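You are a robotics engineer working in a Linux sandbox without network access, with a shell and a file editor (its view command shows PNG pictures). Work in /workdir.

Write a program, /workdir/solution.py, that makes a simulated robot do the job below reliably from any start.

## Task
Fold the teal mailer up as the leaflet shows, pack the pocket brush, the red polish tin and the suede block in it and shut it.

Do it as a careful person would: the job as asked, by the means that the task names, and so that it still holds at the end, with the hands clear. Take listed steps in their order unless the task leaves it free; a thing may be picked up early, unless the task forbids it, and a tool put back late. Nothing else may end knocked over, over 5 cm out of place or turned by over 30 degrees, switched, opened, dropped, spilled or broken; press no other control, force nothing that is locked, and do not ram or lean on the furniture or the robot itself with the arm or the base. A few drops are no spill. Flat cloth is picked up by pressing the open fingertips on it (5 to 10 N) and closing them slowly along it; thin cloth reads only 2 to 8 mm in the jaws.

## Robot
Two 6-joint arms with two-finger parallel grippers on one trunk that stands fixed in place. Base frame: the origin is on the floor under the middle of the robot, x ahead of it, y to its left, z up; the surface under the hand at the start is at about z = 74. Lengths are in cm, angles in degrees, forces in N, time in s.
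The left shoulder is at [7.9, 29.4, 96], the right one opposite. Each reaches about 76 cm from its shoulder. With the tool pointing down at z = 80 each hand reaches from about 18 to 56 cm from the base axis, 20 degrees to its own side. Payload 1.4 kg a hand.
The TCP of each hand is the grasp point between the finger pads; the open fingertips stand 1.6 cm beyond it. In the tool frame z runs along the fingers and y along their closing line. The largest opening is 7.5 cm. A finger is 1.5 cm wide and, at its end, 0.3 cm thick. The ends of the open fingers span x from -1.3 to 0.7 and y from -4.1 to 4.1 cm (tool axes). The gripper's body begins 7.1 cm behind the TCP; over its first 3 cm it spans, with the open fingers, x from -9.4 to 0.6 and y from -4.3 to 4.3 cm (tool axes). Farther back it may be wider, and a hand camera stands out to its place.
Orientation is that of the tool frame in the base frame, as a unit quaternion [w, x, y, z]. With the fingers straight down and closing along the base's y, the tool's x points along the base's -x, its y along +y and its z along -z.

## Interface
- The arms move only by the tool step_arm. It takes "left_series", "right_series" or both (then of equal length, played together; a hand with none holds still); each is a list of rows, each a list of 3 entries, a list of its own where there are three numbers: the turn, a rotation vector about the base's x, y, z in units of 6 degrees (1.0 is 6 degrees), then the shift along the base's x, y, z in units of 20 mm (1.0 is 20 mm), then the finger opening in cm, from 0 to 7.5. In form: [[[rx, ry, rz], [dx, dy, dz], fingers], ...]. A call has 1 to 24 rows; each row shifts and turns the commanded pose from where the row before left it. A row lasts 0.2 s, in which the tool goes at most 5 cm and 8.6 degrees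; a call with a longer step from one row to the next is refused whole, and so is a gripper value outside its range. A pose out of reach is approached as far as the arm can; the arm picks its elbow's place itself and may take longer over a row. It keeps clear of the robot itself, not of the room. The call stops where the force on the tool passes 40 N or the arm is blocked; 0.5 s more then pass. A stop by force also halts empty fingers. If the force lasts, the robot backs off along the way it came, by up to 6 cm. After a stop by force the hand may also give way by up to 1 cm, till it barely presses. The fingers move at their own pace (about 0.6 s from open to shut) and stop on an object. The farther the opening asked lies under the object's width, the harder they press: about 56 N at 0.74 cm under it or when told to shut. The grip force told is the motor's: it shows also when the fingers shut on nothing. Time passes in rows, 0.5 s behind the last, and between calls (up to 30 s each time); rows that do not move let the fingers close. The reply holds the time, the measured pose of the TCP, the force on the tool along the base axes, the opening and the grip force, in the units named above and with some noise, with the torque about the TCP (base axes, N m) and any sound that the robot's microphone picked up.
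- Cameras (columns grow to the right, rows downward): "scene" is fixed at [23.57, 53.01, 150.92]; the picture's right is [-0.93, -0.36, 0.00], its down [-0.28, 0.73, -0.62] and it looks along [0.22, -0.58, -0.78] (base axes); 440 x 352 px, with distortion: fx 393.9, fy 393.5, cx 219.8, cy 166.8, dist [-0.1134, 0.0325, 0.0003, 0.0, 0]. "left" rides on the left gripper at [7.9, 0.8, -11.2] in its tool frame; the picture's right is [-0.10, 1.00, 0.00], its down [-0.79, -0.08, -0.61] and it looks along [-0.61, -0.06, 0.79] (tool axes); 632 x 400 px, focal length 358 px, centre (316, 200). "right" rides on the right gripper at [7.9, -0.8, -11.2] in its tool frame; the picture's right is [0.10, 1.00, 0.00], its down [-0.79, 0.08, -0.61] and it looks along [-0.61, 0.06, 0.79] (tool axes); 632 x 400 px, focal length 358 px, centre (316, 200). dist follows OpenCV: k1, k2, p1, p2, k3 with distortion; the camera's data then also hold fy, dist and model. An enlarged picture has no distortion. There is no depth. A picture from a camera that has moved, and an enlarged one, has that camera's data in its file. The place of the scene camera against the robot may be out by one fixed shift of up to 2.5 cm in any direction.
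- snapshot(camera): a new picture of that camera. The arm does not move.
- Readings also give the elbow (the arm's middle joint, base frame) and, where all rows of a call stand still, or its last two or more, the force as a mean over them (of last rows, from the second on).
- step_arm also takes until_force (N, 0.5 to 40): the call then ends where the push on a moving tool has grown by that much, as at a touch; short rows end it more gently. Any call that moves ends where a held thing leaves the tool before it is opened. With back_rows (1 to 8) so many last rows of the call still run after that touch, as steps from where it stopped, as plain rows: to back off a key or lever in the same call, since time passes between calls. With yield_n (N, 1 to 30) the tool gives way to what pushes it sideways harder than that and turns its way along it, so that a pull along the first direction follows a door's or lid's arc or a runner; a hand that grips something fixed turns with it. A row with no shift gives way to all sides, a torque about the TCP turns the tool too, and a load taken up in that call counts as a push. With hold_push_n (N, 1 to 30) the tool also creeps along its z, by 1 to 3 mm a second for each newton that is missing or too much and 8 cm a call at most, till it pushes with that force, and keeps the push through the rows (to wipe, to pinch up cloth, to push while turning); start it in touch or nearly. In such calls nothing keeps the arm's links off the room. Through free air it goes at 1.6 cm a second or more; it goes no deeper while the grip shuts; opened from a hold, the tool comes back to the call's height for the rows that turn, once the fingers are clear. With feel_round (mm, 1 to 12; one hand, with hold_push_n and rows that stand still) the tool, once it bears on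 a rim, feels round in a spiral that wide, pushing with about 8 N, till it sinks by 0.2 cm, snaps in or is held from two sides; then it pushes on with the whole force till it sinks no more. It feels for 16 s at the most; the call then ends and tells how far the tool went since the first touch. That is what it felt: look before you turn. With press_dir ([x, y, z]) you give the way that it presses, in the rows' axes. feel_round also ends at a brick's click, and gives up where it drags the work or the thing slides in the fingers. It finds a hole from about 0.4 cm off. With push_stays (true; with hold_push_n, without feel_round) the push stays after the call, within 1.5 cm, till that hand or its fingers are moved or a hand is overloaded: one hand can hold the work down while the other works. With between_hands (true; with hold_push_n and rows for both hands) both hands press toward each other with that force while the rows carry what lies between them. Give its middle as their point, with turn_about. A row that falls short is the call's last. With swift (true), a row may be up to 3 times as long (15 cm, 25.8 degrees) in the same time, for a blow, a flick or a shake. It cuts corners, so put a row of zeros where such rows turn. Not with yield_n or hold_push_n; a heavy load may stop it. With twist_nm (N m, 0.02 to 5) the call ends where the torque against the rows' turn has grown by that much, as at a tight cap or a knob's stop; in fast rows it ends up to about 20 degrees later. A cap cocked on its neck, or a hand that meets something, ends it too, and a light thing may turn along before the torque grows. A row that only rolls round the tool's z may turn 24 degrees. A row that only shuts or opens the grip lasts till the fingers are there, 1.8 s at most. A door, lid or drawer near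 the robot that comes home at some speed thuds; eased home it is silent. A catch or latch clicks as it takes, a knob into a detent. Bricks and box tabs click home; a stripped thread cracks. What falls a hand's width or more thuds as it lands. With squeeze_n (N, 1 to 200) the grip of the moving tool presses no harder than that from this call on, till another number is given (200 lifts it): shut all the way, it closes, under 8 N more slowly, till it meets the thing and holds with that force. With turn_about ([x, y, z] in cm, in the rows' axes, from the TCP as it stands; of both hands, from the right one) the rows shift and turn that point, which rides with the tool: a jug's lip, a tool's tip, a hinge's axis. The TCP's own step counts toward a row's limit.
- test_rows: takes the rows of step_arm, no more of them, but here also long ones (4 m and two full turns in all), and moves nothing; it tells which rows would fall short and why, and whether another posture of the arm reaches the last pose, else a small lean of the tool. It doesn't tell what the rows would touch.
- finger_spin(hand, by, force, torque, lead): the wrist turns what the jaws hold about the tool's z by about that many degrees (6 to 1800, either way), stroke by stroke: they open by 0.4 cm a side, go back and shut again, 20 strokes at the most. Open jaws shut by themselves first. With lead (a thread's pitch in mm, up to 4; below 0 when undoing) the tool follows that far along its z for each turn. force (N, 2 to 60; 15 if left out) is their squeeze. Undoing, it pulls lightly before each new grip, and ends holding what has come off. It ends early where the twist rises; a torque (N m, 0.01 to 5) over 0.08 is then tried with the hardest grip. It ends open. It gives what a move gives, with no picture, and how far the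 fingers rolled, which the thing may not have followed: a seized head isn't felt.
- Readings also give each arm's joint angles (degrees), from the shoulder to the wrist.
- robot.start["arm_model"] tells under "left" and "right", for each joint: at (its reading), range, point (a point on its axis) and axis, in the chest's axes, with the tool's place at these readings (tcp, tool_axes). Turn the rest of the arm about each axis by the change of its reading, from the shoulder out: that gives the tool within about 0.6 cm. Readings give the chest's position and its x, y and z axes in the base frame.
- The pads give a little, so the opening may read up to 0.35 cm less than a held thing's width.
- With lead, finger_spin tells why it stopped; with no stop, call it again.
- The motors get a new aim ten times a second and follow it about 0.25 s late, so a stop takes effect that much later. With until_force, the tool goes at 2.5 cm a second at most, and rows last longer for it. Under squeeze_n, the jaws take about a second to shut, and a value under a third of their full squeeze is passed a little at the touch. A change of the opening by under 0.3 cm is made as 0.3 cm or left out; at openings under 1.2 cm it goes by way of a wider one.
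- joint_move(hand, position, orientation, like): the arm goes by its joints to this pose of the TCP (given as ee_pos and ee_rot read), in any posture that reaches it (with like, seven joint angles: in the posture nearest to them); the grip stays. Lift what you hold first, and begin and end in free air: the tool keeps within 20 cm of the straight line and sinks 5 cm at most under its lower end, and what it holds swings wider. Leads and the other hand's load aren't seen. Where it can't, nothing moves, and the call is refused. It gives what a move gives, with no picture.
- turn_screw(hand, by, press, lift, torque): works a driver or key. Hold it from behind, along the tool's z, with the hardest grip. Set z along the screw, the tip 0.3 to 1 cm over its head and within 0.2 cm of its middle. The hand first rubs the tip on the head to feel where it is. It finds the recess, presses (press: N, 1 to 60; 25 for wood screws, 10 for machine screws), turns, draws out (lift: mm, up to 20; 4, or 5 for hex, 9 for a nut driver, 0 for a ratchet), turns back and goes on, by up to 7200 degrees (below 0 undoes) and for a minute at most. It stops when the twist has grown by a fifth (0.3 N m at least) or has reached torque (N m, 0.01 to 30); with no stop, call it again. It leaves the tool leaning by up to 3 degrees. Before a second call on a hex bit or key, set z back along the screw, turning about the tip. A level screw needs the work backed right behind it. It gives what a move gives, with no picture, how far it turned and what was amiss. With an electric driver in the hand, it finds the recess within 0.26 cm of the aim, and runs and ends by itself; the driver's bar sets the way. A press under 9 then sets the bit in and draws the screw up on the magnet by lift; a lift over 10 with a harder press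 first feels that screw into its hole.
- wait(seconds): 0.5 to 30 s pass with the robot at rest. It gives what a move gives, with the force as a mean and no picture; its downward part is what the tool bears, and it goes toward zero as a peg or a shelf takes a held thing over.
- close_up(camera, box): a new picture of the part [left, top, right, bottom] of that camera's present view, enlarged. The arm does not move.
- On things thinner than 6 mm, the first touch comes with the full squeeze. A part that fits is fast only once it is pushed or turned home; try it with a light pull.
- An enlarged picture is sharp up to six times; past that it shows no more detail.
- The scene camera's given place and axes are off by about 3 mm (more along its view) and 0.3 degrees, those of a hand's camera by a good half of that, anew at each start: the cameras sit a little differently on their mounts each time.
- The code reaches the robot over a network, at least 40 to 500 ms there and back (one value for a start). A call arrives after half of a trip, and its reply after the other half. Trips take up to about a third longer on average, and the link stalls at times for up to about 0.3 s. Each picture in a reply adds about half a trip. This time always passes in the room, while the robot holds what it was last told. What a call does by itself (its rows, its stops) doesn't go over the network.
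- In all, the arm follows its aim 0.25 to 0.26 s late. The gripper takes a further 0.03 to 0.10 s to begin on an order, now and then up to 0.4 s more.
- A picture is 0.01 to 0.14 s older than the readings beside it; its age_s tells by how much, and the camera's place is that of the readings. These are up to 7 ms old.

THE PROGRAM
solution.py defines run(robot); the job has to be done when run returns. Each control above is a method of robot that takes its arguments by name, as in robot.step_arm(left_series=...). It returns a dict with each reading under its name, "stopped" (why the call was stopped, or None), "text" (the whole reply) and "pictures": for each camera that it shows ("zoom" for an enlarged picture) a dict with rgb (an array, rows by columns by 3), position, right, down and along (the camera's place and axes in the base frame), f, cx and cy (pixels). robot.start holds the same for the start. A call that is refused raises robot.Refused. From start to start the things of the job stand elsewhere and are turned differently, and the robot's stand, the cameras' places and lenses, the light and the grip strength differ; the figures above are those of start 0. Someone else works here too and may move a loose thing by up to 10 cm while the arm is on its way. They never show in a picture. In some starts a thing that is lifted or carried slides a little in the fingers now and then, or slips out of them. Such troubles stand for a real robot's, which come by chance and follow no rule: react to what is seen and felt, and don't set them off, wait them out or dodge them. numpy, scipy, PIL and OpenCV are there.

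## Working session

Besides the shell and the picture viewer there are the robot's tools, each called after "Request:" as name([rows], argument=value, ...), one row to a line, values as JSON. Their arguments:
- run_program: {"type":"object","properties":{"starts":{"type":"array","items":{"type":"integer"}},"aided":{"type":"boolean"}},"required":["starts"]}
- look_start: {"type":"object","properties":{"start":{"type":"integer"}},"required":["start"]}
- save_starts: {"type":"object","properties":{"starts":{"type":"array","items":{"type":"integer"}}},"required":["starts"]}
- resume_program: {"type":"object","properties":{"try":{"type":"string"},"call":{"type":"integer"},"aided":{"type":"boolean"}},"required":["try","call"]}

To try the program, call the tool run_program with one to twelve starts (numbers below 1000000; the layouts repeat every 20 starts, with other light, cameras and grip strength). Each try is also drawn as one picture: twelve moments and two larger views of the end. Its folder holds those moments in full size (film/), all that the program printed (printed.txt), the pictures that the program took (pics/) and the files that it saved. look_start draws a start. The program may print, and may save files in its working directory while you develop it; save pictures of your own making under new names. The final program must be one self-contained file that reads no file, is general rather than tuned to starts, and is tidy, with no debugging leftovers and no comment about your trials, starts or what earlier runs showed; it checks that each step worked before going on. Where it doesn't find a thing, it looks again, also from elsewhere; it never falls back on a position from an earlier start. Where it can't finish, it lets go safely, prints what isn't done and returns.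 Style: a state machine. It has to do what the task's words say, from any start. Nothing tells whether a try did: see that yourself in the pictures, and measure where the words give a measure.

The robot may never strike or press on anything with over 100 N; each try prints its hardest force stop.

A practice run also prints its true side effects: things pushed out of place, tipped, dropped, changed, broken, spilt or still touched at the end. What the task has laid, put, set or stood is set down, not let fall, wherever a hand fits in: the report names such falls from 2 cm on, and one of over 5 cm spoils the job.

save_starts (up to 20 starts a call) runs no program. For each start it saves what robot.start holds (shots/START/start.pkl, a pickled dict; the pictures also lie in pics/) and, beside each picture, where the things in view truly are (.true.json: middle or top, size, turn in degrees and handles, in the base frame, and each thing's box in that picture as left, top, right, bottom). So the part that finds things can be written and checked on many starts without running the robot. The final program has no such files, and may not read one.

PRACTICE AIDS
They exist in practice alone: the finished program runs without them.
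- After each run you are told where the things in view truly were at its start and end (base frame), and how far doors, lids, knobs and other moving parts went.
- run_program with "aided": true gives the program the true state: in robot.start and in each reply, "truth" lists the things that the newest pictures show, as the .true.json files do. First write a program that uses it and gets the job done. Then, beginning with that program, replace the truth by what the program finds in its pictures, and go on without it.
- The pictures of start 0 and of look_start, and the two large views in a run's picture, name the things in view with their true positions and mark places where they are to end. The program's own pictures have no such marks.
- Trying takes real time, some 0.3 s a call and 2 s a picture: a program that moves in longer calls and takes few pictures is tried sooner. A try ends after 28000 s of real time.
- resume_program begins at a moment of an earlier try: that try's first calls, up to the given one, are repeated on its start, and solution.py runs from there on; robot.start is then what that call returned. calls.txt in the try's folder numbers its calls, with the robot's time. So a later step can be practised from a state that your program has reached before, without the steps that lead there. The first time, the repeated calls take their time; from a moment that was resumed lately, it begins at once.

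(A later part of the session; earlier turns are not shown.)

```bash
cd /workdir; for s in 17 4 0; do echo == $s; grep -nE "STATE lock|SETBACK|NOTE|GIVEUP|DONE" runs/073_start$s/log.txt | cut -c1-150 | head -20; done; awk '$1>=344 && $1<=385' runs/073_start17/trace.txt | cut -c1-220
```

```text
== 17
71:344 STATE lock_side_walls t=738 
75:375 STATE lock_side_walls t=806 
80:401 SETBACK the mailer does not look as it should ['lock_side_walls', 'check', 'look']
81:401 STATE lock_side_walls t=872 upset
85:433 SETBACK stopped in row 9 (right hand): the held thing left the tool; the commanded pose is now the measured one ['lock_side_walls', 'lock_wall'
86:433 STATE lock_side_walls t=954 upset
92:467 SETBACK stopped in row 10 (right hand): the held thing left the tool; the commanded pose is now the measured one ['lock_side_walls', 'lock_wall
93:467 STATE lock_side_walls t=1034 upset
99:501 SETBACK stopped in row 10 (right hand): the held thing left the tool; the commanded pose is now the measured one ['lock_side_walls', 'lock_wall
100:501 STATE lock_side_walls t=1113 upset
106:537 SETBACK stopped in row 10 (right hand): the held thing left the tool; the commanded pose is now the measured one ['lock_side_walls', 'lock_wal
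== 4
48:254 STATE lock_side_walls t=469 
58:317 STATE lock_side_walls t=594 
59:325 NOTE {'right hand out of reach, approached as far as the arm can': 'row 9 (row 9: the arm would meet the other arm; short by 0.9 cm and 1.0 deg
60:325 SETBACK row 9 (row 9: the arm would meet the other arm; short by 0.9 cm and 1.0 degrees) ['lock_side_walls', 'roll_wall', 'go', 'move', 'play',
61:325 STATE lock_side_walls t=612 upset
70:371 SETBACK the mailer does not look as it should ['lock_side_walls', 'check', 'look']
71:371 STATE lock_side_walls t=706 upset
75:403 SETBACK stopped in row 10 (right hand): the held thing left the tool; the commanded pose is now the measured one ['lock_side_walls', 'lock_wall
76:403 STATE lock_side_walls t=783 upset
82:437 SETBACK stopped in row 9 (right hand): the held thing left the tool; the commanded pose is now the measured one ['lock_side_walls', 'lock_wall'
83:437 STATE lock_side_walls t=850 upset
89:473 SETBACK stopped in row 10 (right hand): the held thing left the tool; the commanded pose is now the measured one ['lock_side_walls', 'lock_wall
== 0
53:283 STATE lock_side_walls t=519 
54:306 NOTE {'heard': 'click'}
57:310 STATE lock_side_walls t=573 
72:408 STATE lock_side_walls t=774 
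75:431 NOTE {'the right forearm leant on something, up to 8 N': ''}
78:432 SETBACK the mailer does not look as it should ['lock_side_walls', 'check', 'look']
79:432 STATE lock_side_walls t=827 upset
80:433 NOTE {'the right forearm leant on something, up to 7 N': ''}
84:458 SETBACK stopped in row 10 (right hand): the held thing left the tool; the commanded pose is now the measured one ['lock_side_walls', 'lock_wall
85:458 STATE lock_side_walls t=889 upset
91:490 SETBACK stopped in row 14 (right hand): the held thing left the tool; the commanded pose is now the measured one ['lock_side_walls', 'lock_wall
92:490 STATE lock_side_walls t=954 upset
100:530 STATE lock_side_walls t=1032 
101:546 NOTE {'heard': 'click'}
104:550 STATE lock_side_walls t=1077 
138:639 NOTE {'right hand out of reach, approached as far as the arm can': "row 1 (row 1: the arm can't take that pose from this posture; short by 0.0
139:639 SETBACK row 1 (row 1: the arm can't take that pose from this posture; short by 0.0 cm and 4.0 degrees) ['pack_things', 'pack', 'pick_up', 'let
344  saw fold_ears:9/check [43.5 0 361.3] d[0.5 0.4 0.3] RFE=86(88) m52/0.99 0.4s
344 STATE fold_ears t=738 
344 STATE lock_side_walls t=738 
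345   roll_wall:12/fly |r e[0 0 -0.1] F[2 -1 1] g0.0 | 
346   roll_wall:13 |r e[-0.1 -0.1 0.2] F[1 2 -2] g0.0 | 
347   roll_wall:14 |l e[0.2 0.1 -0.1] F[-1 0 2] g0.1 | M[43 -0.3 0.7 1 4 ] F=85 LO=2
348   roll_wall:15 |r e[0 -0.1 -0.2] F[0 1 1] g0.0 | M[43 -0.1 0.7 1 4 ] RO=4 RT=2 RI=2
349   roll_wall:16 |l e[0 0.3 0.1] F[0 0 -14] g0.1 | M[43 -0.1 0.1 1 0 ] F=90 RO=8 RT=4 RI=4
350   tilt_front:1 |l e[0 0.3 0.1] F[0 0 -11] g0.1 | F=77
351   roll_wall:19 |r e[-0.1 0.7 0.6] F[1 2 0] g0.0 | RO=23 RT=10 RI=10
352   roll_wall:30/sweep |r e[0 0.3 0.1] F[1 2 -1] g0.0 | RO=40 RT=6 RI=4
353   roll_wall:30/sweep |r e[-0.1 0.1 -0.1] F[1 3 -1] g0.0 | RO=67 RBE=85
354   roll_wall:30/sweep |r e[-0.2 0.1 0 ] F[1 3 -1] g0.0 | RO=88 RBE=89
355   tilt_front:1 |l e[0.1 0.4 0.1] F[0 -1 -13] g0.1 | F=90
356   roll_wall:39 |r e[0 0 -0.1] F[1 0 -1] g7.5 | RO=76 RBE=87
357   roll_wall:42 |r e[-0.6 -0.6 -0.7] F[1 0 -3] g7.5 | RO=90 RT=91 RI=64 RBE=90
358   roll_wall:46 |r e[-0.4 -0.1 -0.5] F[0 0 2] g6.2 | RI=62
359   lock_wall:6 |r e[-0.1 0.1 0 ] F[0 -1 1] g4.1 | B=83 RI=59
360   lock_wall:7 |r e[0 0.3 0 ] F[-1 -1 2] g1.3 | RT=85 RI=83
361   lock_wall:9 |r e[-0.2 0.3 0.2] F[2 0 -12] g1.4 | 
362   lock_wall:11 |r e[-0.2 0 -0.1] F[1 0 -11] g0.6 | RT=71 RI=109
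363   lock_wall:11 |r e[-0.2 0 -0.1] F[1 0 -11] g0.6 | 
364   lock_wall:11 |r e[-0.2 0 -0.1] F[1 0 -11] g0.6 | 
365   lock_wall:12 |r e[0.1 0 -0.1] F[-1 0 2] g2.5 | RO=51 RT=51 RI=62 RBE=82
366   lock_wall:15 |r e[0 0 -0.1] F[1 0 -3] g0.0 | RT=53 RI=64
367   lock_wall:16 |r e[0 0 0] F[0 0 2] g0.0 | RT=50
368   lock_side_walls:18/check |r e[-0.1 0.3 -0.1] F[-1 -1 4] g7.5 | 
370   lock_side_walls:18/check |r e[0.1 0 -0.5] F[-1 0 3] g7.5 | 
371  saw lock_side_walls:18/check [43.7 0.2 361.3] d[0.6 0.3 -0.7] RO=51 RT=43 RI=69(62) RBE=90(82) m80/0.85 1.1s
372   lock_side_walls:21/check |r e[0 0 0.1] F[1 1 -2] g7.5 | 
374   lock_side_walls:21/check |r e[0.3 -0.1 -0.2] F[0 1 -2] g7.5 | 
375  saw lock_side_walls:21/check [43.8 0.2 361.2] d[0.7 0.3 -0.8] RI=69(62) RFE=107(88) RBE=109(82) m80/0.88 0.8s
375 STATE fold_ears t=806 
375 STATE lock_side_walls t=806 
376   roll_wall:24/fly |r e[0 0 -0.4] F[1 0 1] g0.0 | 
377   roll_wall:25 |r e[0 -0.1 -0.5] F[1 2 -1] g0.0 | 
378   tilt_front:1 |l e[0 0.3 0 ] F[-1 1 -8] g0.1 | F=77
379   roll_wall:30/sweep |r e[0 0.5 0.6] F[1 2 -1] g0.0 | RO=61 RI=62 RBE=84
380   roll_wall:30/sweep |r e[0 -0.1 0 ] F[1 4 -2] g0.0 | RO=91 RI=60 RFE=94 RBE=96
381   tilt_front:1 |l e[0.2 0.4 0.1] F[0 0 -12] g0.1 | F=90 RBE=91
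382   roll_wall:39 |r e[-0.1 0.2 -0.2] F[1 0 -1] g7.5 | RO=52 RFE=88 RBE=82
383   roll_wall:42 |r e[-1.1 -1.1 -1.1] F[1 0 -3] g7.5 | 
384   roll_wall:46 |r e[-0.4 -0.3 -0.6] F[1 0 -1] g6.3 | 
385   lock_wall:6 |r e[-0.2 -1 -0.1] F[0 1 0] g5.0 | RO=61 RT=31 RI=75 RBE=84
```

```bash
cd /workdir; awk '$1>=254 && $1<=292' runs/073_start4/trace.txt | cut -c1-200; echo; awk '$1>=306 && $1<=350' runs/073_start0/trace.txt | cut -c1-200
```

```text
254  saw fold_ears:9/check [43.5 -0.2 360.2] d[-0.7 -0.2 0.2] RFE=90(85) RBE=86(82) m48/0.96 0.3s
254 STATE fold_ears t=469 
254 STATE lock_side_walls t=469 
255   roll_wall:12/fly |r e[0.1 -0.1 0 ] F[2 0 1] g0.0 | 
256   roll_wall:13 |r e[0 -0.2 0.1] F[1 3 -2] g0.0 | 
257   roll_wall:14 |l e[0.2 0 0 ] F[0 0 0] g0.1 | M[44.3 0 0.9 1 6 ] F=84 LO=3
258   roll_wall:15 |r e[-0.2 -0.3 -0.2] F[0 2 -0] g0.0 | M[44.3 0.2 0.8 1 5 ] RO=4 RT=2 RI=2
259   roll_wall:16 |l e[0 0.1 -0.2] F[0 0 -12] g0.1 | M[44.3 0.3 0.1 1 0 ] F=90 LO=1 RO=8 RT=4 RI=4
260   tilt_front:1 |l e[0 0 -0.2] F[0 0 -10] g0.1 | F=77
261   roll_wall:19 |r e[0 0.5 0.7] F[1 3 -1] g0.0 | RO=24 RT=11 RI=10
262   roll_wall:30/sweep |r e[0 0.2 0.3] F[0 2 -1] g0.0 | RO=42 RT=5 RI=4
263   roll_wall:30/sweep |r e[0 0 0] F[1 3 -1] g0.0 | RO=71 RBE=86
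264   roll_wall:30/sweep |r e[0 -0.1 -0.1] F[0 3 -2] g0.0 | RO=89 RFE=89 RBE=89
265   tilt_front:1 |l e[0.1 0.2 -0.1] F[0 0 -11] g0.1 | F=90
266   roll_wall:39 |r e[0 -0.1 0 ] F[1 0 -1] g7.5 | RO=77 RBE=87
267   roll_wall:42 |r e[-0.4 -0.5 -0.5] F[1 0 -4] g7.5 | RO=90 RT=95 RI=52 RBE=90
268   roll_wall:46 |r e[-0.2 0 -0.2] F[0 0 0] g5.7 | 
269   lock_wall:6 |r e[0 0.1 0.1] F[0 0 0] g3.9 | RI=50
270   lock_wall:7 |r e[0.1 0.2 0.1] F[0 0 0] g1.6 | B=86 RI=70
271   lock_wall:9 |r e[-0.1 0.1 0.4] F[3 0 -14] g1.5 | RT=93 RI=72
272   lock_wall:11 |r e[-0.1 0.1 0.4] F[3 0 -14] g1.5 | RT=91 RI=74
273   lock_wall:11 |r e[-0.1 0.1 0.4] F[3 0 -14] g1.4 | RT=89 RI=77
274   lock_wall:11 |r e[-0.1 0.1 0.4] F[2 0 -13] g1.3 | RT=84 RI=84
275   lock_wall:12 |r e[0 -0.2 0 ] F[-1 0 2] g2.5 | RO=52 RT=56 RI=54 RFE=87 RBE=84
276   lock_wall:15 |r e[0 0 0] F[1 0 -4] g0.0 | RT=58 RI=56
277   lock_wall:16 |r e[-0.1 -0.2 -0.1] F[-1 0 3] g0.0 | RT=54 RI=54
278   lock_side_walls:18/check |r e[0 -0.2 0 ] F[-1 -1 5] g7.5 | 
280   lock_side_walls:18/check |r e[0 -0.1 -0.2] F[0 0 2] g7.5 | 
281  saw lock_side_walls:18/check [43.7 0 360.5] d[-0.7 -0.3 -0.5] RO=54 RT=19 RI=89(54) RBE=90(84) m85/0.93 1.3s
282   lock_side_walls:21/check |r e[0 -0.1 0.2] F[1 1 -2] g7.5 | 
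284   lock_side_walls:21/check |r e[0 0 -0.1] F[0 0 1] g7.5 | 
285  saw lock_side_walls:21/check [43.8 0 360.4] d[-0.6 -0.3 -0.6] LBE=87(82) RI=88(54) RFE=90(87) RBE=35(84) m86/0.93 0.9s
285 STATE fold_ears t=528 
286   push_ear:4/fly |r e[0 0 0.1] F[2 1 -0] g0.0 | 
287   push_ear:5 |r e[-0.2 -0.3 -0.4] F[2 1 -0] g0.0 | 
288   push_ear:6/sweep |r e[-0.7 0 -0.3] F[2 1 0] g0.0 | 
289   push_ear:6/sweep |r e[-0.4 0 -0.2] F[2 2 -1] g0.0 | 
290   push_ear:6/sweep |r e[0.2 -1 -0.5] F[2 6 -2] g0.0 | RO=90 RFE=90 RBE=90
291   push_ear:6/sweep |r e[0.1 -1 -0.5] F[2 7 -2] g0.0 | 
292   push_ear:8 |r e[-0.3 -0.1 -0.4] F[2 0 1] g0.0 | RO=52 RFE=87 RBE=84

306 NOTE {'heard': 'click'}
306   lock_wall:16 |l e[0 0.1 -0.2] F[-2 0 4] g0.0 | LT=90 LI=89
307   lock_side_walls:18/check |l e[-0.2 0 -0.1] F[-1 1 5] g7.5 | B=88
309   lock_side_walls:18/check |l e[-0.2 0.1 -0.3] F[-1 1 4] g7.5 | 
310  saw lock_side_walls:18/check [43.5 -0.5 -1.1] d[-0.4 -0.2 -0.1] RFE=89(85) m86/0.95 0.1s
310 STATE fold_ears t=573 
310 STATE lock_side_walls t=573 
311   slip_off:3 |r e[0.1 -0.1 -0.1] F[-1 -1 4] g3.2 | L=-0 RFE=84
312   free_hands:3/home |r e[0 0 -0.1] F[0 0 6] g3.2 | 
313   hold_wall:11/fly |l e[-0.1 0 -0.2] F[1 0 -3] g3.0 | 
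314   hold_wall:13 |l e[0.2 0 -0.1] F[0 0 -0] g0.6 | M[43.8 -0.6 0.1 -1 0 ]
315   hold_wall:14 |l e[0 0 -0.3] F[1 0 -12] g0.6 | 
316   hold_wall:15/look |r e[-0.3 -0.1 -0.1] F[-1 -1 8] g7.5 | 
317  saw hold_wall:15/look [43.2 -0.3 -0.9] d[-0.6 0.3 0.1] RFE=88(84) m64/0.98 0.0s
318   roll_wall:12/fly |r e[-0.1 0 -0.4] F[0 0 1] g0.0 | 
319   roll_wall:13 |r e[0 -0.1 0.1] F[0 2 -1] g0.0 | 
320   roll_wall:14 |l e[-0.3 0.3 -0.5] F[-1 0 2] g0.6 | M[43.3 -0.3 0.6 -1 3 ]
321   roll_wall:15 |r e[-0.2 -0.1 -0.3] F[0 1 1] g0.0 | RO=3
322   roll_wall:16 |l e[-0.3 0.3 -0.3] F[1 0 -12] g0.6 | M[43.5 -0.2 0.1 -1 0 ] RO=7 RT=4 RI=4
323   roll_wall:19 |r e[0 0.7 0.6] F[0 1 1] g0.0 | RO=21 RT=11 RI=10
324   roll_wall:30/sweep |r e[-0.1 0.3 0.3] F[0 1 -0] g0.0 | RO=39 RT=6 RI=5 RFE=86 RBE=83
325   roll_wall:30/sweep |r e[0 0.2 0.2] F[1 2 -1] g0.0 | RO=68 RFE=88 RBE=87
326   roll_wall:30/sweep |r e[0.1 -0.1 0.1] F[0 2 -1] g0.0 | RO=86 RBE=89
327   roll_wall:39 |r e[0 -0.1 0 ] F[1 1 -3] g7.5 | RO=75
328   roll_wall:42 |r e[-0.2 -0.7 -0.6] F[0 0 -3] g7.5 | RO=90 RT=103 RI=52 RFE=90
329   roll_wall:46 |r e[0.1 -0.1 -0.3] F[0 0 1] g5.7 | 
330   lock_wall:6 |r e[0.3 0.2 0 ] F[0 0 1] g3.9 | RT=101 RI=49
331   lock_wall:7 |r e[0.1 0.5 0 ] F[-1 -1 1] g1.6 | LT=92 RT=93 RI=71
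332   lock_wall:9 |r e[-0.1 0.5 0.4] F[2 0 -14] g1.5 | RI=73
333   lock_wall:11 |r e[-0.1 0.5 0.4] F[2 0 -14] g1.5 | 
334   lock_wall:11 |r e[-0.1 0.5 0.4] F[2 0 -14] g1.4 | RT=88 RI=78
335   lock_wall:11 |r e[-0.1 0.5 0.4] F[2 0 -14] g1.3 | RT=84 RI=84
336   lock_wall:12 |r e[0.1 0 -0.2] F[-1 -1 3] g2.5 | F=88 RO=52 RT=57 RI=54 RFE=85
337   lock_wall:15 |r e[0.2 0.1 -0.1] F[0 0 -2] g0.0 | RT=61 RI=57 RBE=85
338   lock_wall:16 |r e[-0.1 -0.1 -0.3] F[-2 -1 5] g0.0 | RO=50 RT=58 RI=54
339   lock_side_walls:18/check |r e[0.1 0 0 ] F[0 0 -2] g7.5 | 
341   lock_side_walls:18/check |r e[0.1 0 0.7] F[1 1 -4] g7.5 | 
342  saw lock_side_walls:18/check [43.1 -0.1 -0.8] d[-0.5 0 0.2] RO=52 RT=26 RI=87 RFE=90(85) RBE=90(85) m106/0.92 1.4s
343   lock_side_walls:21/check |r e[0.2 0 -0.3] F[0 -1 2] g7.5 | 
345   lock_side_walls:21/check |r e[0.1 0 0.1] F[0 0 -0] g7.5 | 
346  saw lock_side_walls:21/check [43.1 0 -0.7] d[-0.5 0.1 0.3] RFE=5(85) RBE=30(85) m108/0.92 0.9s
346 STATE fold_ears t=647 
347   push_ear:4/fly |r e[0.3 0 0.2] F[0 0 1] g0.0 | 
348   push_ear:5 |r e[-0.3 0 -0.7] F[0 -1 1] g0.0 | 
349   push_ear:6/sweep |r e[-0.6 -0.1 -0.5] F[0 -1 1] g0.0 | 
350   push_ear:6/sweep |r e[-0.3 0.1 -0.2] F[0 1 -1] g0.0 | 
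```

```bash
cd /workdir; for r in 073_start0 073_start5 067_start9 068_start9 069_start9 070_start9; do echo == $r; grep -E "roll_wall:(42|46)|lock_wall|click" runs/$r/trace.txt | cut -c1-130 | head -24; done | head -110
```

```text
== 073_start0
296   roll_wall:42 |l e[-0.6 0.6 -0.6] F[1 0 -3] g7.5 | LO=90 LT=85 LI=68 LBE=90
297   roll_wall:46 |l e[-0.3 -0.3 -0.5] F[0 1 0] g5.4 | LO=88 LT=80
298   lock_wall:6 |l e[-0.2 -0.1 -0.2] F[0 0 1] g2.5 | LO=90 LT=83 LI=75
299   lock_wall:7 |l e[-0.4 0.1 -0.4] F[0 0 1] g0.6 | LT=72 LI=108
300   lock_wall:9 |l e[-0.5 0.2 0 ] F[2 -1 -12] g0.6 | LT=82 LI=99
301   lock_wall:11 |l e[-0.5 0.2 0 ] F[2 -1 -13] g0.6 | 
302   lock_wall:11 |l e[-0.5 0.2 0 ] F[2 -1 -13] g0.6 | 
303   lock_wall:11 |l e[-0.5 0.2 0 ] F[2 -1 -13] g0.6 | 
304   lock_wall:12 |l e[0 0 -0] F[-1 0 2] g2.5 | 
305   lock_wall:15 |l e[-0.1 0 0 ] F[1 0 -4] g0.0 | 
306 NOTE {'heard': 'click'}
306   lock_wall:16 |l e[0 0.1 -0.2] F[-2 0 4] g0.0 | LT=90 LI=89
328   roll_wall:42 |r e[-0.2 -0.7 -0.6] F[0 0 -3] g7.5 | RO=90 RT=103 RI=52 RFE=90
329   roll_wall:46 |r e[0.1 -0.1 -0.3] F[0 0 1] g5.7 | 
330   lock_wall:6 |r e[0.3 0.2 0 ] F[0 0 1] g3.9 | RT=101 RI=49
331   lock_wall:7 |r e[0.1 0.5 0 ] F[-1 -1 1] g1.6 | LT=92 RT=93 RI=71
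332   lock_wall:9 |r e[-0.1 0.5 0.4] F[2 0 -14] g1.5 | RI=73
333   lock_wall:11 |r e[-0.1 0.5 0.4] F[2 0 -14] g1.5 | 
334   lock_wall:11 |r e[-0.1 0.5 0.4] F[2 0 -14] g1.4 | RT=88 RI=78
335   lock_wall:11 |r e[-0.1 0.5 0.4] F[2 0 -14] g1.3 | RT=84 RI=84
336   lock_wall:12 |r e[0.1 0 -0.2] F[-1 -1 3] g2.5 | F=88 RO=52 RT=57 RI=54 RFE=85
337   lock_wall:15 |r e[0.2 0.1 -0.1] F[0 0 -2] g0.0 | RT=61 RI=57 RBE=85
338   lock_wall:16 |r e[-0.1 -0.1 -0.3] F[-2 -1 5] g0.0 | RO=50 RT=58 RI=54
414   roll_wall:42 |r e[-1.2 -1.1 -0.9] F[2 0 -4] g7.5 | RFE=86 RBE=86
== 073_start5
335   roll_wall:42 |l e[-0.4 0.6 -0.5] F[1 0 -5] g7.5 | LO=90 LT=85 LI=69 LBE=90
336   roll_wall:46 |l e[-0.1 -0.1 -0.3] F[0 0 -0] g5.1 | 
337   lock_wall:6 |l e[0.1 -0.3 0.1] F[0 0 -1] g3.4 | LI=66
338   lock_wall:7 |l e[0.1 -0.3 0 ] F[0 0 -0] g1.2 | LT=79 LI=91
339   lock_wall:9 |l e[-0.1 0 0.3] F[3 -1 -15] g0.6 | LT=85 LI=95
340 NOTE {'heard': 'click'}
340   lock_wall:11 |l e[-0.1 0 0.2] F[2 -1 -14] g0.6 | LT=88 LI=92
341   lock_wall:11 |l e[-0.1 0 0.2] F[2 -1 -13] g0.6 | 
342   lock_wall:11 |l e[-0.1 0 0.2] F[2 -1 -14] g0.6 | 
343   lock_wall:12 |l e[0.1 -0.1 0 ] F[-1 1 2] g2.5 | 
344   lock_wall:15 |l e[-0.1 -0.1 -0.1] F[1 0 -3] g0.0 | 
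345   lock_wall:16 |l e[-0.1 0.1 -0.2] F[-2 0 4] g0.0 | LT=95 LI=84
367   roll_wall:42 |r e[-0.3 -0.7 -0.5] F[0 0 -4] g7.5 | RO=90 RT=104 RI=50 RFE=90
368   roll_wall:46 |r e[-0.1 0 -0.2] F[0 0 1] g6.0 | RI=47
369   lock_wall:6 |r e[0 0.1 0.1] F[-1 -1 2] g4.2 | RT=102
370   lock_wall:7 |r e[0.1 0.4 0.1] F[0 -1 1] g1.6 | RT=96 RI=68
371   lock_wall:9 |r e[-0.1 0.4 0.5] F[2 0 -13] g1.5 | RI=70
372   lock_wall:11 |r e[-0.1 0.4 0.5] F[2 0 -13] g1.5 | RT=92 RI=74
373   lock_wall:11 |r e[-0.1 0.4 0.5] F[2 0 -13] g1.4 | RT=89 RI=77
374   lock_wall:11 |r e[-0.1 0 0.5] F[2 1 -13] g0.6 | RT=76 RI=104
375   lock_wall:12 |r e[-0.1 -0.1 0 ] F[-1 0 2] g2.5 | RT=83 RI=96
376   lock_wall:15 |r e[-0.1 -0.1 -0.1] F[1 1 -3] g0.0 | 
377 NOTE {'heard': 'click'}
377   lock_wall:16 |r e[0 -0.3 -0.2] F[-2 0 5] g0.0 | RT=89 RI=90
== 067_start9
== 068_start9
== 069_start9
295   lock_wall:5 |r e[-0.2 0.4 0.1] F[0 -1 1] g2.3 | RT=92 RI=64
296   lock_wall:7 |r e[-0.4 0.2 0.4] F[3 0 -14] g1.3 | RO=90 RT=84 RI=84
297   lock_wall:9 |r e[-0.4 0.2 0.4] F[3 0 -14] g1.3 | 
298   lock_wall:9 |r e[-0.6 -0.2 -0.6] F[1 0 -10] g0.6 | RT=80 RI=100
299   lock_wall:9 |r e[-0.6 -0.2 -0.6] F[1 0 -10] g0.6 | 
300   lock_wall:10 |r e[0 0 0] F[-1 0 1] g2.4 | 
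301   lock_wall:13 |r e[0 -0.2 0 ] F[1 0 -3] g0.0 | 
302 NOTE {'heard': 'click'}
302   lock_wall:14 |r e[-0.1 -0.2 -0.1] F[-2 0 4] g0.0 | RT=91 RI=88
326   lock_wall:5 |l e[-0.1 -0.4 0 ] F[0 1 1] g1.6 | LT=95 LI=70
327   lock_wall:7 |l e[-0.2 -0.3 0.5] F[3 0 -14] g1.6 | 
328   lock_wall:9 |l e[-0.2 -0.3 0.5] F[3 0 -14] g1.5 | LT=91 LI=75
329   lock_wall:9 |l e[-0.2 -0.3 0.5] F[3 0 -14] g1.4 | LT=88 LI=78
330   lock_wall:9 |l e[-0.2 0.1 0.3] F[2 -1 -14] g0.6 | LT=80 LI=101
331   lock_wall:10 |l e[0.1 -0.1 0.2] F[0 0 0] g2.4 | LT=83 LI=96
332   lock_wall:13 |l e[-0.1 -0.1 0 ] F[1 0 -4] g0.0 | 
333 NOTE {'heard': 'click'}
333   lock_wall:14 |l e[-0.3 0 -0.1] F[-1 0 3] g0.0 | LT=95 LI=84
349   lock_wall:5 |l e[-0.1 -0.1 -0.1] F[0 0 0] g2.1 | 
350   lock_wall:7 |l e[-1.1 0.4 -0.7] F[2 0 -11] g0.6 | 
351   lock_wall:9 |l e[-1.1 0.4 -0.7] F[2 0 -11] g0.6 | 
352   lock_wall:9 |l e[-1.1 0.4 -0.7] F[2 0 -10] g0.6 | 
353   lock_wall:9 |l e[-1.1 0.4 -0.7] F[2 0 -10] g0.6 | 
354   lock_wall:10 |l e[-0.1 -0.2 -0.2] F[-2 1 4] g2.4 | 
== 070_start9
```

```bash
cd /workdir; cat dev/src/i_pack.py; n=$(grep -m1 "STATE fold_flaps" runs/073_start5/log.txt | cut -d' ' -f1); awk -v n=$n '$1>=n-3' runs/073_start5/trace.txt | cut -c1-170
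```

```text
# ---------------------------------------------------------------- handling the things

GRIP_HEIGHT, GRIP_SQUEEZE = 0.85, 20
PACKING_LEAN = 38  # takes the fingers over the front wall and keeps the gripper off the upright lid
WORK_AREAS = ((0, 58, 28), (37, 55, 35))  # from x, to x, half width
# Room that a grasp must have and should have to card, things, stand, table and what stands behind it.
LEAST_ROOMS, GOOD_ROOMS = np.array([-0.7, 0.7, 1.0, 0.4, -3.0]), np.array([1.5, 1.8, 2.5, 0.4, 2.0])

# held is the pose that the thing will have in the hand's frame.
Grasp = namedtuple('Grasp', 'cost hand place R lean width opening held')


def way_out(R):
    return unit(Z - R[:, 2])


def awkwardness(bench, hand, place, R, opening, obstacles):
    """How hard it is for the hand to come down to this pose; infinite where it cannot."""
    angles = [hand.joints_for(place + distance * way_out(R), R) for distance in (0, 3, 8)]
    if any(q is None or joint_room(q) < 1 for q in angles):
        return np.inf
    rooms = np.min([bench.rooms(hand, q, opening, obstacles)[1:] for q in angles], axis=0)
    lack = np.maximum(0, GOOD_ROOMS - rooms) * [1, 2, 1, 1, 0.5]
    return lack @ lack + max(0, 1 - min(map(joint_room, angles)) / 15) if (rooms > LEAST_ROOMS).all() else np.inf


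def grasps(bench, thing, pose, leans, skews=(0,), rolls=(0,), lengthwise=False):
    """The ways to grip the thing at this pose, the best first."""
    sides = range(0, 360, 20) if thing.round else range(0, 360, 90 if lengthwise and thing.size[0] < 6.5 else 180)
    found, obstacles, boxed = [], bench.surroundings(thing), in_box(bench, pose[0])
    place = pose[0] + (GRIP_HEIGHT - thing.size[2] / 2) * Z
    for hand, side, skew, lean, roll in itertools.product(bench.hands.values(), sides, (0,) if thing.round else skews,
                                                          leans, rolls):
        out, width = pose[1] @ level(side), thing.size[0 if side % 180 else 1]
        square = slanted(out, lean, out)
        R = turn(skew * Z) @ turn(roll * out) @ square
        for spare in (1.8, 1.1) if boxed else (2.8, 1.6):
            opening = min(OPEN, width + spare + abs(skew) / 30)
            grip = place + max(0, lowest_corner(R, opening) + 0.25 - GRIP_HEIGHT) * Z
            if boxed and not all(in_box(bench, grip + way * (opening / 2 + 0.7) * R[:, 1]) for way in (1, -1)):
                continue
            cost = (awkwardness(bench, hand, grip, R, opening, obstacles) + abs(skew) / 15 + abs(roll) / 6
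                    + abs(lean - leans[0]) / 25 + 1.5 / (opening - width))
            if cost < np.inf:
                held = square.T @ (pose[0] - grip), square.T @ pose[1]
                found.append(Grasp(cost, hand, grip, R, lean, width, opening, held))
    return sorted(found, key=lambda grasp: grasp.cost)


def packing_grasp(bench, thing, pose):
    leans, boxed = (PACKING_LEAN, PACKING_LEAN - 3, PACKING_LEAN + 3), in_box(bench, pose[0])
    options = grasps(bench, thing, pose, leans, *(((0,), (0, -10, 10)) if boxed else ((0, -12, 12),)))
    return options[0] if options and options[0].cost < (14 if boxed else 4) else None


def in_box(bench, place):
    return (abs(bench.mailer.own(place)[:2]) < [4.9, 7.9]).all() and bench.mailer['front'] > 45


def locate(bench, thing):
    """Looks for the thing where it was, then round about there, then all over the table; returns a close picture."""
    def view(distance):
        hands = sorted(bench.hands.values(), key=lambda hand: -hand.side * thing.pose[0][1])
        views = (bench.views(hand, thing.pose[0], distance, (10, 50, 90), (10, 25, 35)) for hand in hands)
        return list(itertools.islice(itertools.chain.from_iterable(views), 1))

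    for _ in range(3):
        pictures = view(27) if thing.pose else []
        pose = thing.find(pictures, bench.table)
        if pose and np.linalg.norm(pose[0] - thing.pose[0]) < 5:
            thing.pose = pose
            return pictures
        pose = pose or thing.pose and thing.find(view(42), bench.table)
        thing.pose = pose or thing.find(search_table(bench), bench.table)
        if not thing.pose:
            break
    raise Setback(f'the {thing.name} is not in sight')


def pick_up(bench, thing, grasp, pictures):
    """Grips the thing, which the pictures show, and lifts it a little."""
    hand, out = grasp.hand, way_out(grasp.R)
    hand.finger = 0.0
    bench.travel(hand, grasp.place + 8 * out, grasp.R, grasp.opening)
    judges = [thing.judge(picture, bench.mailer) for picture in [bench.picture(hand)] + pictures]
    score, seen = thing.fitted(judges[:1], thing.pose, (X, Y), Z)
    if score < -0.1 or score > 0.3 and np.linalg.norm(seen[0] - thing.pose[0]) > 1.5:
        raise Setback(f'the {thing.name} has been moved')
    place = grasp.place + thing.fitted(judges, thing.pose, (X, Y), Z)[1][0] - thing.pose[0]
    bench.move(hand, Stop(place + 3 * out))
    bench.move(hand, Stop(place), pace=1)
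    bench.move(hand, Stop(opening=0), *[PAUSE] * 5, squeeze_n=GRIP_SQUEEZE)
    bench.loads[hand] = thing, grasp.held
    if not 1.2 < hand.gap < grasp.width + 0.35:
        let_go(bench, hand)
        raise Setback(f'the fingers missed the {thing.name}')
    bench.move(hand, Stop(place + Z), Stop(place + 4.5 * out), pace=1.2)


def resting(thing, held, R, spot):
    """The hand's place at which the thing in it rests on the spot."""
    points = thing.points(held) @ R.T
    return spot - [*points[:, :2].mean(axis=0), points[:, 2].min()]


def let_go(bench, hand, spare=1.6):
    """Opens the fingers by so much and draws them up from the thing."""
    (thing, held), (place, R) = bench.loads.pop(hand), hand.pose
    x, y, _ = place + R @ held[0]
    thing.pose = thing.lying(x, y, bearing(R @ held[1] @ X))
    bench.move(hand, Stop(opening=min(OPEN, hand.gap + spare), push=NO_PUSH), PAUSE, PAUSE, squeeze_n=FULL_SQUEEZE)
    bench.move(hand, Stop(hand.goal[0] + 2 * Z), pace=1)


def blank_way(bench):
    """Points of the table that the mailer covers or has yet to be shoved across."""
    if bench.mailer['back'] > 45:
        return bench.mailer.points()
    way = on_the_way(bench.mailer, steps_to(bench.mailer, sideways_goal(bench)), 10)
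    return np.vstack([mailer.points()[::2] for mailer in way])


def in_work_area(points):
    return any(((points[:, 0] > near) & (points[:, 0] < far) & (abs(points[:, 1]) < half)).any()
               for near, far, half in WORK_AREAS)


def in_the_way(bench, thing):
    if lies_sideways(bench):
        return in_work_area(thing.points())
    return cdist(thing.points(), blank_way(bench)).min() < 3.5


def parking(bench, thing, grasp):
    """The hand's pose for setting the thing down out of the way and handy for packing, or None."""
    obstacles, taken, options = bench.surroundings(thing), cKDTree(blank_way(bench)), []
    for x, y, angle in itertools.product(range(24, 64, 3), range(-49, 50, 3), range(90, 271, 30)):
        R = slanted(level(angle), grasp.lean, level(angle))
        place = resting(thing, grasp.held, R, vec(x, y, TABLE))
        pose = place + R @ grasp.held[0], R @ grasp.held[1]
        near = np.linalg.norm(pose[0] - thing.pose[0]) + abs(angle - 180) / 6
        options.append((near + 100 * in_work_area((thing.points(pose) - pose[0]) * 1.3 + pose[0]), place, R, pose))
    for _, place, R, pose in sorted(options, key=lambda option: option[0]):
        points = thing.points(pose)
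        if (bench.table.margin(points) > 3 and bench.table.room(points) > 5 and taken.query(points)[0].min() > 5
                and room_between(np.pad(points, ((0, 0), (0, 1))), obstacles[2]) > 4
                and awkwardness(bench, grasp.hand, place, R, grasp.opening, obstacles) < 0.4
                and packing_grasp(bench, thing, pose)):
            return place, R
    return None


def set_down(bench, hand, place, R):
    bench.travel(hand, place + 4.5 * way_out(R), R, 0)
    bench.move(hand, Stop(place + Z), Stop(place - 0.1 * Z), pace=1)
    let_go(bench, hand)
    bench.move(hand, Stop(place + 8 * way_out(R)))


def drag(bench, thing, goal):
    """Slides the thing toward the goal, with the fingertips pressing on its top."""
    step = (goal - thing.pose[0]) * [1, 1, 0]
    step *= min(1, 12 / np.linalg.norm(step))
    top, obstacles = thing.pose[0] + (thing.size[2] / 2 + 0.3) * Z + 0.6 * unit(step), bench.surroundings(thing)
    options = [(hand, slanted(level(angle), lean, level(angle))) for hand in bench.hands.values()
               for angle in range(0, 360, 20) for lean in (20, 38, 49)]
    costs = [sum(awkwardness(bench, hand, place, R, 0, obstacles) for place in (top, top + step)) for hand, R in options]
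    if min(costs) == np.inf:
        raise Setback(f'the {thing.name} is out of reach')
    hand, R = options[np.argmin(costs)]
    hand.finger = 0.0
    bench.travel(hand, top + 8 * way_out(R), R, 0)
    bench.move(hand, Stop(top + Z))
    bench.move(hand, Stop(top, push=-6 * Z), Stop(top + step, push=2 * unit(step) - 6 * Z), Stop(push=NO_PUSH),
               Stop(top + step + 8 * way_out(R)), pace=1)
    thing.pose = thing.pose[0] + step, thing.pose[1]


def put_aside(bench, thing, pictures):
    """Moves the thing to where it is out of the way and can be gripped for packing."""
    options = grasps(bench, thing, thing.pose, (20, 5, 32, 40, 46), (0, -20, 20), (0, -10, 10), lengthwise=True)
    for hand in dict.fromkeys(grasp.hand for grasp in options):
        grasp = next(grasp for grasp in options if grasp.hand is hand)
        spot = parking(bench, thing, grasp)
        if spot:
            pick_up(bench, thing, grasp, pictures)
            set_down(bench, hand, *spot)
            return
    if in_box(bench, thing.pose[0]):
        drag(bench, thing, bench.mailer.at(vec(0.5, 0.6 * bench.mailer.own(thing.pose[0])[1], 0)))
    else:
        drag(bench, thing, vec(40, 38 if thing.pose[0][1] > 0 else -38, TABLE))


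# ---------------------------------------------------------------- packing

# Where the things lie in the box, side by side, so that wings and tuck flap find room along the walls.
SLOTS = {'pocket brush': 4.7, 'red polish tin': -0.4, 'suede block': -4.8}
FINGER_ROOM, WIDEST = 0.6, 6.8
COMING_DOWN, STAYING = 0.5, 1.1  # toward the back wall, which lines a long thing up


def views_into_box(bench):
    """A picture from each side; each hand's calibration is shifted so that both see the box at one place."""
    pictures, places = [], []
    for hand in bench.hands.values():
        bench.home(bench.other(hand))
        for picture in itertools.islice(bench.views(hand, bench.mailer.at(2 * Z), 31, (70, 40), (0, 10, 20)), 1):
            if bench.follow([picture], {}):
                pictures.append(picture)
                places.append(bench.mailer.place)
    if not pictures or np.linalg.norm(places[0] - places[-1]) > 1.8:
        raise Setback('the box has been moved')
    for picture, place in zip(pictures, places):
        picture.camera.hand.errors[6:9] += np.mean(places, axis=0) - place
        picture.develop()
    bench.follow(pictures, {})
    return pictures


def inspect_box(bench):
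    """Notes which things lie well in the box, and returns the pictures; what lies under another thing stays noted."""
    pictures = views_into_box(bench)
    bench.packed = [thing for thing in bench.packed if any(
        np.linalg.norm(other.pose[0] - thing.pose[0] - 1.8 * Z) < 1.6 for other in bench.things if other.pose)]
    for thing in bench.things:
        if thing in bench.packed or not thing.pose or np.linalg.norm(thing.pose[0] - bench.mailer.place) > 20:
            continue
        judges = [thing.judge(picture, bench.mailer, bench.mailer.at(Z)) for picture in pictures]
        guesses = [thing.lying(*bench.mailer.at(vec(a, b, 0))[:2], bench.mailer['heading'] + angle, CARD)
                   for a in (-2, 0.4, 2.8) for b in np.arange(-6, 6.1, 1.2) for angle in range(0, 180, 30)]
        guess = max([thing.pose] + guesses, key=lambda pose: sum(judge(pose) for judge in judges))
        score, pose = thing.fitted(judges, guess, (X, Y), Z)
        if score > 0.3 * len(judges):
            thing.pose, points = pose, bench.mailer.own(thing.points(pose))
            if abs(points[:, 1]).max() < 6.7 and -4.5 < points[:, 0].min() and points[:, 0].max() < 5.3:
                bench.packed.append(thing)
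    return pictures


def slot(bench, thing):
    """Where in the box the thing comes down and where it stays: beside the others if there is room, else on them."""
    wanted, half = SLOTS[thing.name], thing.size[1] / 2
    spans = [bench.mailer.own(other.points())[:, 1] for other in bench.packed]
    free = [(b, min([2.0] + [max(span.min() - b, b - span.max()) - half for span in spans]))
            for b in np.arange(half - WIDEST, WIDEST - half + 0.01, 0.1)]
    free = [(b, room) for b, room in free if room > FINGER_ROOM]
    if not free:
        base = max(bench.packed, key=lambda other: other.size[1])
        on_top = vec(COMING_DOWN, np.clip(bench.mailer.own(base.pose[0])[1], -3.5, 3.5), CARD + base.size[2])
        return on_top, on_top
    b = min(free, key=lambda entry: abs(entry[0] - wanted) - 1.5 * min(entry[1], 1.2))[0]
    return vec(COMING_DOWN, b, CARD), vec(STAYING, np.clip(b, half - 6.1, 6.1 - half), CARD)


def pack(bench, thing, grasp, pictures):
    hand, watcher = grasp.hand, bench.other(grasp.hand)
    down, end = slot(bench, thing)
    upright = slanted(-X, grasp.lean, -X)
    roll = np.sign(down[1]) * np.interp(abs(down[1]) + thing.size[1] / 2, [4.8, WIDEST], [0, 15])
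    R, over = turn(roll * X) @ upright, vec(-1.2, down[1], 6.6)
    came_from_box = in_box(bench, thing.pose[0])
    pick_up(bench, thing, grasp, pictures)
    if came_from_box:
        bench.move(hand, Stop(hand.goal[0] + 2.5 * Z))
    else:
        bench.fly(hand, resting(thing, grasp.held, upright, vec(-2, 17 * hand.side, 4.5)), upright, 0)
    bench.look(watcher, bearings=(90,))
    if not came_from_box:
        bench.go(hand, Stop(resting(thing, grasp.held, upright, vec(-2, 12 * hand.side, 6.8)), upright))
    bench.go(hand, Stop(resting(thing, grasp.held, R, over), R))

    views = [bench.picture(watcher), bench.picture(hand)]
    bench.follow(views[:1], {})
    place, axes = hand.pose
    carried = place + axes @ grasp.held[0], axes @ grasp.held[1]
    score, seen = thing.fitted([thing.judge(view, bench.mailer, carried[0]) for view in views], carried,
                               (axes[:, 0], axes[:, 2]), axes[:, 1])
    held = (axes.T @ (seen[0] - place), axes.T @ seen[1]) if score > 0.5 else grasp.held
    bench.loads[hand] = thing, held
    if np.linalg.norm(held[0] - grasp.held[0]) > 1.3 or np.linalg.norm(turn_between(held[1], grasp.held[1])) > 22:
        raise Setback(f'the {thing.name} has slid in the fingers')

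    def at(spot):
        return resting(thing, held, R, spot)

    bench.go(hand, Stop(at(vec(*down[:2], 6.2))), Stop(at(down + 0.5 * Z)), Stop(at(end + 0.3 * Z)),
             Stop(at(end - 0.1 * Z)), pace=0.8)
    let_go(bench, hand, spare=0.9)
    thing.pose = thing.pose[0] + end[2] * Z, thing.pose[1]
    bench.go(hand, Stop(at(end + vec(-0.3, 0, 6))), Stop(at(end + vec(-4, 0, 9))))


def put_down_load(bench, hand):
    """Sets down what the hand carries, clear of the box, or notes where it lost it."""
    thing, held = bench.loads[hand]
    place, R = hand.goal
    if hand.gap < 1.2:
        let_go(bench, hand)
        return
    if np.linalg.norm(place - bench.mailer.place) < 16:
        bench.move(hand, Stop(place + max(0, TABLE + 8.5 - place[2]) * Z))
    thing.pose = place + R @ held[0], R @ held[1]
    lean = np.degrees(np.arccos(-R[2, 2]))
    spot = parking(bench, thing, Grasp(0, hand, place, R, lean, hand.gap, min(OPEN, hand.gap + 1.6), held))
    set_down(bench, hand, *(spot or (resting(thing, held, R, vec(*thing.pose[0][:2], TABLE)), R)))
461  saw views_into_box:6 [43.5 0.4 -2.3] d[-0.4 0 -0.3] LT=90(95) LI=90(85) m44/0.85 0.0s
462   views_into_box:4/home |l e[0.2 -0.1 0.1] F[-1 0 -2] g7.5 | 
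463   views_into_box:5/views |r e[-0.1 -0.1 -0.3] F[0 1 1] g7.4 | 
464  saw views_into_box:6 [43.5 0.5 -2 ] d[-0.4 0.1 0 ] LT=90(95) m62/0.86 0.0s
464  saw views_into_box:14 [43.5 0.5 -2.1] d[-0.4 0.1 -0.1] LT=90(95) m108/0.88 0.1s
464  inspect_box brush[44.3 5 -4.8]*d[-0.5 0.1 -4.8] tin[44.8 0 106 ]*d[-0.4 0.1 0 ] block[42.5 -4.9 -2.8]*d[-0.5 0.1 0.2]
464 STATE fold_flaps t=848 
465   hold_wall:11/fly |r e[0.1 0 -0.1] F[-1 0 -0] g7.4 | 
466   hold_wall:11/fly |l e[-0.1 0.1 -0.2] F[2 0 -4] g3.0 | 
467   hold_wall:13 |l e[0.2 0 -0.1] F[0 0 -1] g0.6 | M[43.9 0 0.1 -2 0 ] LI=85 brush[44.8 4.6 75.2 180 0 ] tin[45.2 -0.4 75.1 29 0 ] block[43 -5.3 75.1 177 0 ]
468   hold_wall:14 |l e[0 -0.1 -0.3] F[0 0 -11] g0.6 | 
469   hold_wall:15/look |r e[0 -0.1 -0.4] F[-1 0 3] g7.4 | 
470  saw hold_wall:15/look [43.3 -0.1 -1.8] d[-0.6 -0.1 0.2] LT=90(95) LI=90(85) m50/0.91 0.0s
471   pinch_wing:13/fly |r e[-0.2 -0.1 -0.4] F[1 0 0] g3.3 | 
472   pinch_wing:14 |r e[0.2 -0.1 -0.1] F[1 2 -1] g3.3 | 
473   pinch_wing:16 |r e[-0.1 0 -0.3] F[1 4 -1] g3.3 | RW=99 block[42.8 -5.3 75.3 176 1 ]
474   pinch_wing:17 |r e[-0.1 -0.1 -0.2] F[2 3 -1] g3.3 | L=-2 RW=134 block[42.8 -5.3 75.1 176 0 ]
475   pinch_wing:20 |r e[-0.2 -0.2 -0.2] F[1 1 -0] g0.5 | RW=172
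476   slip_off:1 |l e[0.3 -0.1 0.1] F[-1 0 1] g2.5 | M[43.9 0.1 0.1 -4 0 ]
477   hold_lid:8 |r e[-0.1 -0.3 -0.5] F[1 1 -6] g0.5 | brush[45 4.7 75.2 178 0 ] block[42.9 -5.1 75.1 175 0 ]
478   hold_lid:9/look |l e[0.1 0 0.2] F[-1 0 2] g7.5 | 
479  saw hold_lid:9/look [43.7 0.3 -4.2] d[-0.3 0.2 -0.2] L=-1(-1) m54/0.88 0.1s
480   pinch_wing:13/fly |l e[0.3 0.2 0 ] F[0 0 1] g3.3 | 
481   pinch_wing:14 |l e[0 0.1 -0.4] F[1 -2 0] g3.3 | 
482   pinch_wing:16 |l e[0 0.1 -0.3] F[1 -4 -0] g3.3 | LW=95 brush[44.7 4.7 75.2 179 0 ] tin[45 -0.4 75.1 29 0 ]
483   pinch_wing:17 |l e[0.1 0.1 -0.2] F[3 -4 -1] g3.3 | LW=138
484   pinch_wing:20 |l e[-0.1 0.4 -0.2] F[2 -2 -1] g0.5 | LW=172 brush[45 4.8 75.2 178 0 ] tin[45.2 -0.3 75.1 28 0 ]
485   slip_off:1 |l e[0 0 -0.2] F[1 -2 -1] g6.2 | LW=89
486   slip_off:3 |l e[0.1 0.1 0.1] F[0 0 -0] g6.2 | 
487   fold_flaps:19/check |l e[0.1 0.1 -0.1] F[0 0 2] g7.5 | 
489   fold_flaps:19/check |l e[0 0.1 0.2] F[0 -1 -1] g7.5 | 
490  saw fold_flaps:19/check [43.7 0.3 -4.2] d[-0.3 0.1 -0.2] LW=89(89) m84/0.79 1.5s
490 STATE fold_flaps t=904 
491   fold_tuck:4/fly |l e[0.3 0.1 0 ] F[0 0 1] g0.0 | 
492   fold_tuck:5 |l e[0.1 -0.1 0.4] F[1 -2 -3] g0.0 | 
493   fold_tuck:6/sweep |l e[-0.1 0.2 -0.1] F[0 -2 -2] g0.0 | T=5
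494   fold_tuck:6/sweep |l e[-0.4 0.1 -0.2] F[-1 -2 -3] g0.0 | L=0 T=15
495   fold_tuck:6/sweep |l e[0.3 0.1 0 ] F[-2 -1 -4] g0.0 | T=17
496   fold_tuck:6/sweep |l e[1 0.1 0.5] F[-2 -2 -5] g0.0 | L=2 T=19
497   fold_tuck:6/sweep |l e[0.9 0.2 0.3] F[-3 -1 -5] g0.0 | 
498   fold_tuck:6/sweep |l e[0.7 0.1 0 ] F[-4 -1 -5] g0.0 | T=26
499   fold_tuck:6/sweep |l e[-0.1 0.4 -0.7] F[-2 -1 -5] g0.0 | T=80
500   fold_tuck:6/sweep |l e[-0.9 0.6 -1.1] F[1 -2 -5] g0.0 | T=105
501   fold_tuck:6/sweep |l e[-0.3 0.3 -0.5] F[1 -2 -4] g0.0 | T=114
502   fold_tuck:6/sweep |l e[0 0.4 -0.4] F[2 -1 -2] g0.0 | T=129
503   fold_tuck:7 |l e[0 0.2 -0.3] F[-1 1 2] g0.0 | L=0 T=66
504   fold_flaps:19/check |l e[0.2 0 0 ] F[0 0 -1] g7.5 | 
506   fold_flaps:19/check |l e[0.1 0.1 0.4] F[1 -1 -2] g7.5 | 
507  saw fold_flaps:19/check [43.6 0.3 -3.8] d[-0.4 0.1 0.2] T=64(66) m92/0.85 1.6s
507 STATE fold_flaps t=928 
508   slip_off:1 |r e[0 -0.1 -0.2] F[1 2 -1] g6.2 | M[44.2 0.2 0.1 -2 0 ] RW=104 tin[45.5 -0.2 75.1 31 0 ] block[43.5 -5.2 75.1 178 0 ]
509   slip_off:3 |r e[0 -0.2 -0.4] F[-1 -1 1] g6.2 | 
510   free_hands:3/home |r e[0 0 -0] F[0 0 -1] g6.2 | 
511   fold_flaps:19/check |l e[0.1 0 -0.5] F[-1 1 3] g7.5 | 
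513   fold_flaps:19/check |l e[0 0.1 0.1] F[0 0 -1] g7.5 | 
514  saw fold_flaps:19/check [43.9 0.3 -2.1] d[-0.3 0.1 -0.1] L=-0(-0) LT=90(94) LI=90(85) RW=103(104) m109/0.84 2.0s
514 STATE fold_flaps t=943 
514 STATE shut t=943 
515   shut_lid:31/fly |l e[0 0 -0.1] F[0 0 -0] g4.6 | 
516   shut_lid:32 |l e[0 0 0] F[1 -1 -3] g4.6 | T=68
517   shut_lid:33 |l e[-0.2 0 -0.1] F[0 0 0] g4.3 | M[44.8 0.1 0.1 -3 0 ] B=91 L=63 T=104 brush[45.6 4.7 75.2 180 0 ] tin[46.1 -0.3 75.1 30 0 ] block[44 -5.2 75.1 177 0 ]
518   shut_lid:35 |l e[-0.2 0.2 -0.2] F[0 0 -3] g3.8 | L=68
519   shut_lid:35 |l e[-0.2 0.2 -0.2] F[0 0 -1] g3.3 | L=75 T=103
520   shut_lid:36 |l e[0.3 0.2 -0.3] F[-1 0 -1] g5.0 | 
521   shut_lid:39 |l e[0.5 0.2 -0.4] F[-1 0 1] g5.0 | M[44.6 0.2 0.1 -2 0 ]
522   shut_lid:40 |l e[0.7 0 1.1] F[0 -2 -10] g5.0 | L=78 T=100 brush[45.4 4.8 75.2 180 0 ] tin[45.9 -0.3 75.1 31 0 ]
523   shut_lid:41 |l e[0.2 -0.1 0.3] F[0 0 1] g5.0 | RW=106
524   shut:9/check |l e[0.1 -0.1 0.1] F[1 0 -2] g7.5 | 
526   shut:9/check |l e[0 0 -0.1] F[0 0 1] g7.5 | 
527  saw shut:9/check [44.1 0.4 -2.8] d[-0.5 0.3 -0.8] L=91(77) T=88(100) LT=90(94) LI=90(85) RW=90(106) m104/0.85 0.8s
527 STATE shut t=971 
528   clear_hands:11 |l e[0.1 0 -0.1] F[0 0 1] g7.5 | 
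529   clear_hands:12/back_off |l e[0.1 0 0.1] F[-1 0 2] g7.5 | 
530   clear_hands:14/home |l e[0 0 0.1] F[0 0 -2] g7.5 | 
531   clear_hands:11 |r e[-0.1 -0.1 0 ] F[0 0 -0] g6.2 | 
532   clear_hands:12/back_off |r e[0 -0.1 -0.2] F[0 0 2] g6.2 | 
533   clear_hands:14/home |r e[0 -0.1 0 ] F[0 0 -2] g6.2 | 
533 DONE t=981 {'X': 45, 'Y': 0, 'H': -2, 'LO': 90, 'LT': 94, 'LI': 85, 'LFE': 89, 'LW': 89, 'RO': 90, 'RT': 89, 'RI': 90, 'RFE': 89, 'RBE': 89, 'RW': 106}
```

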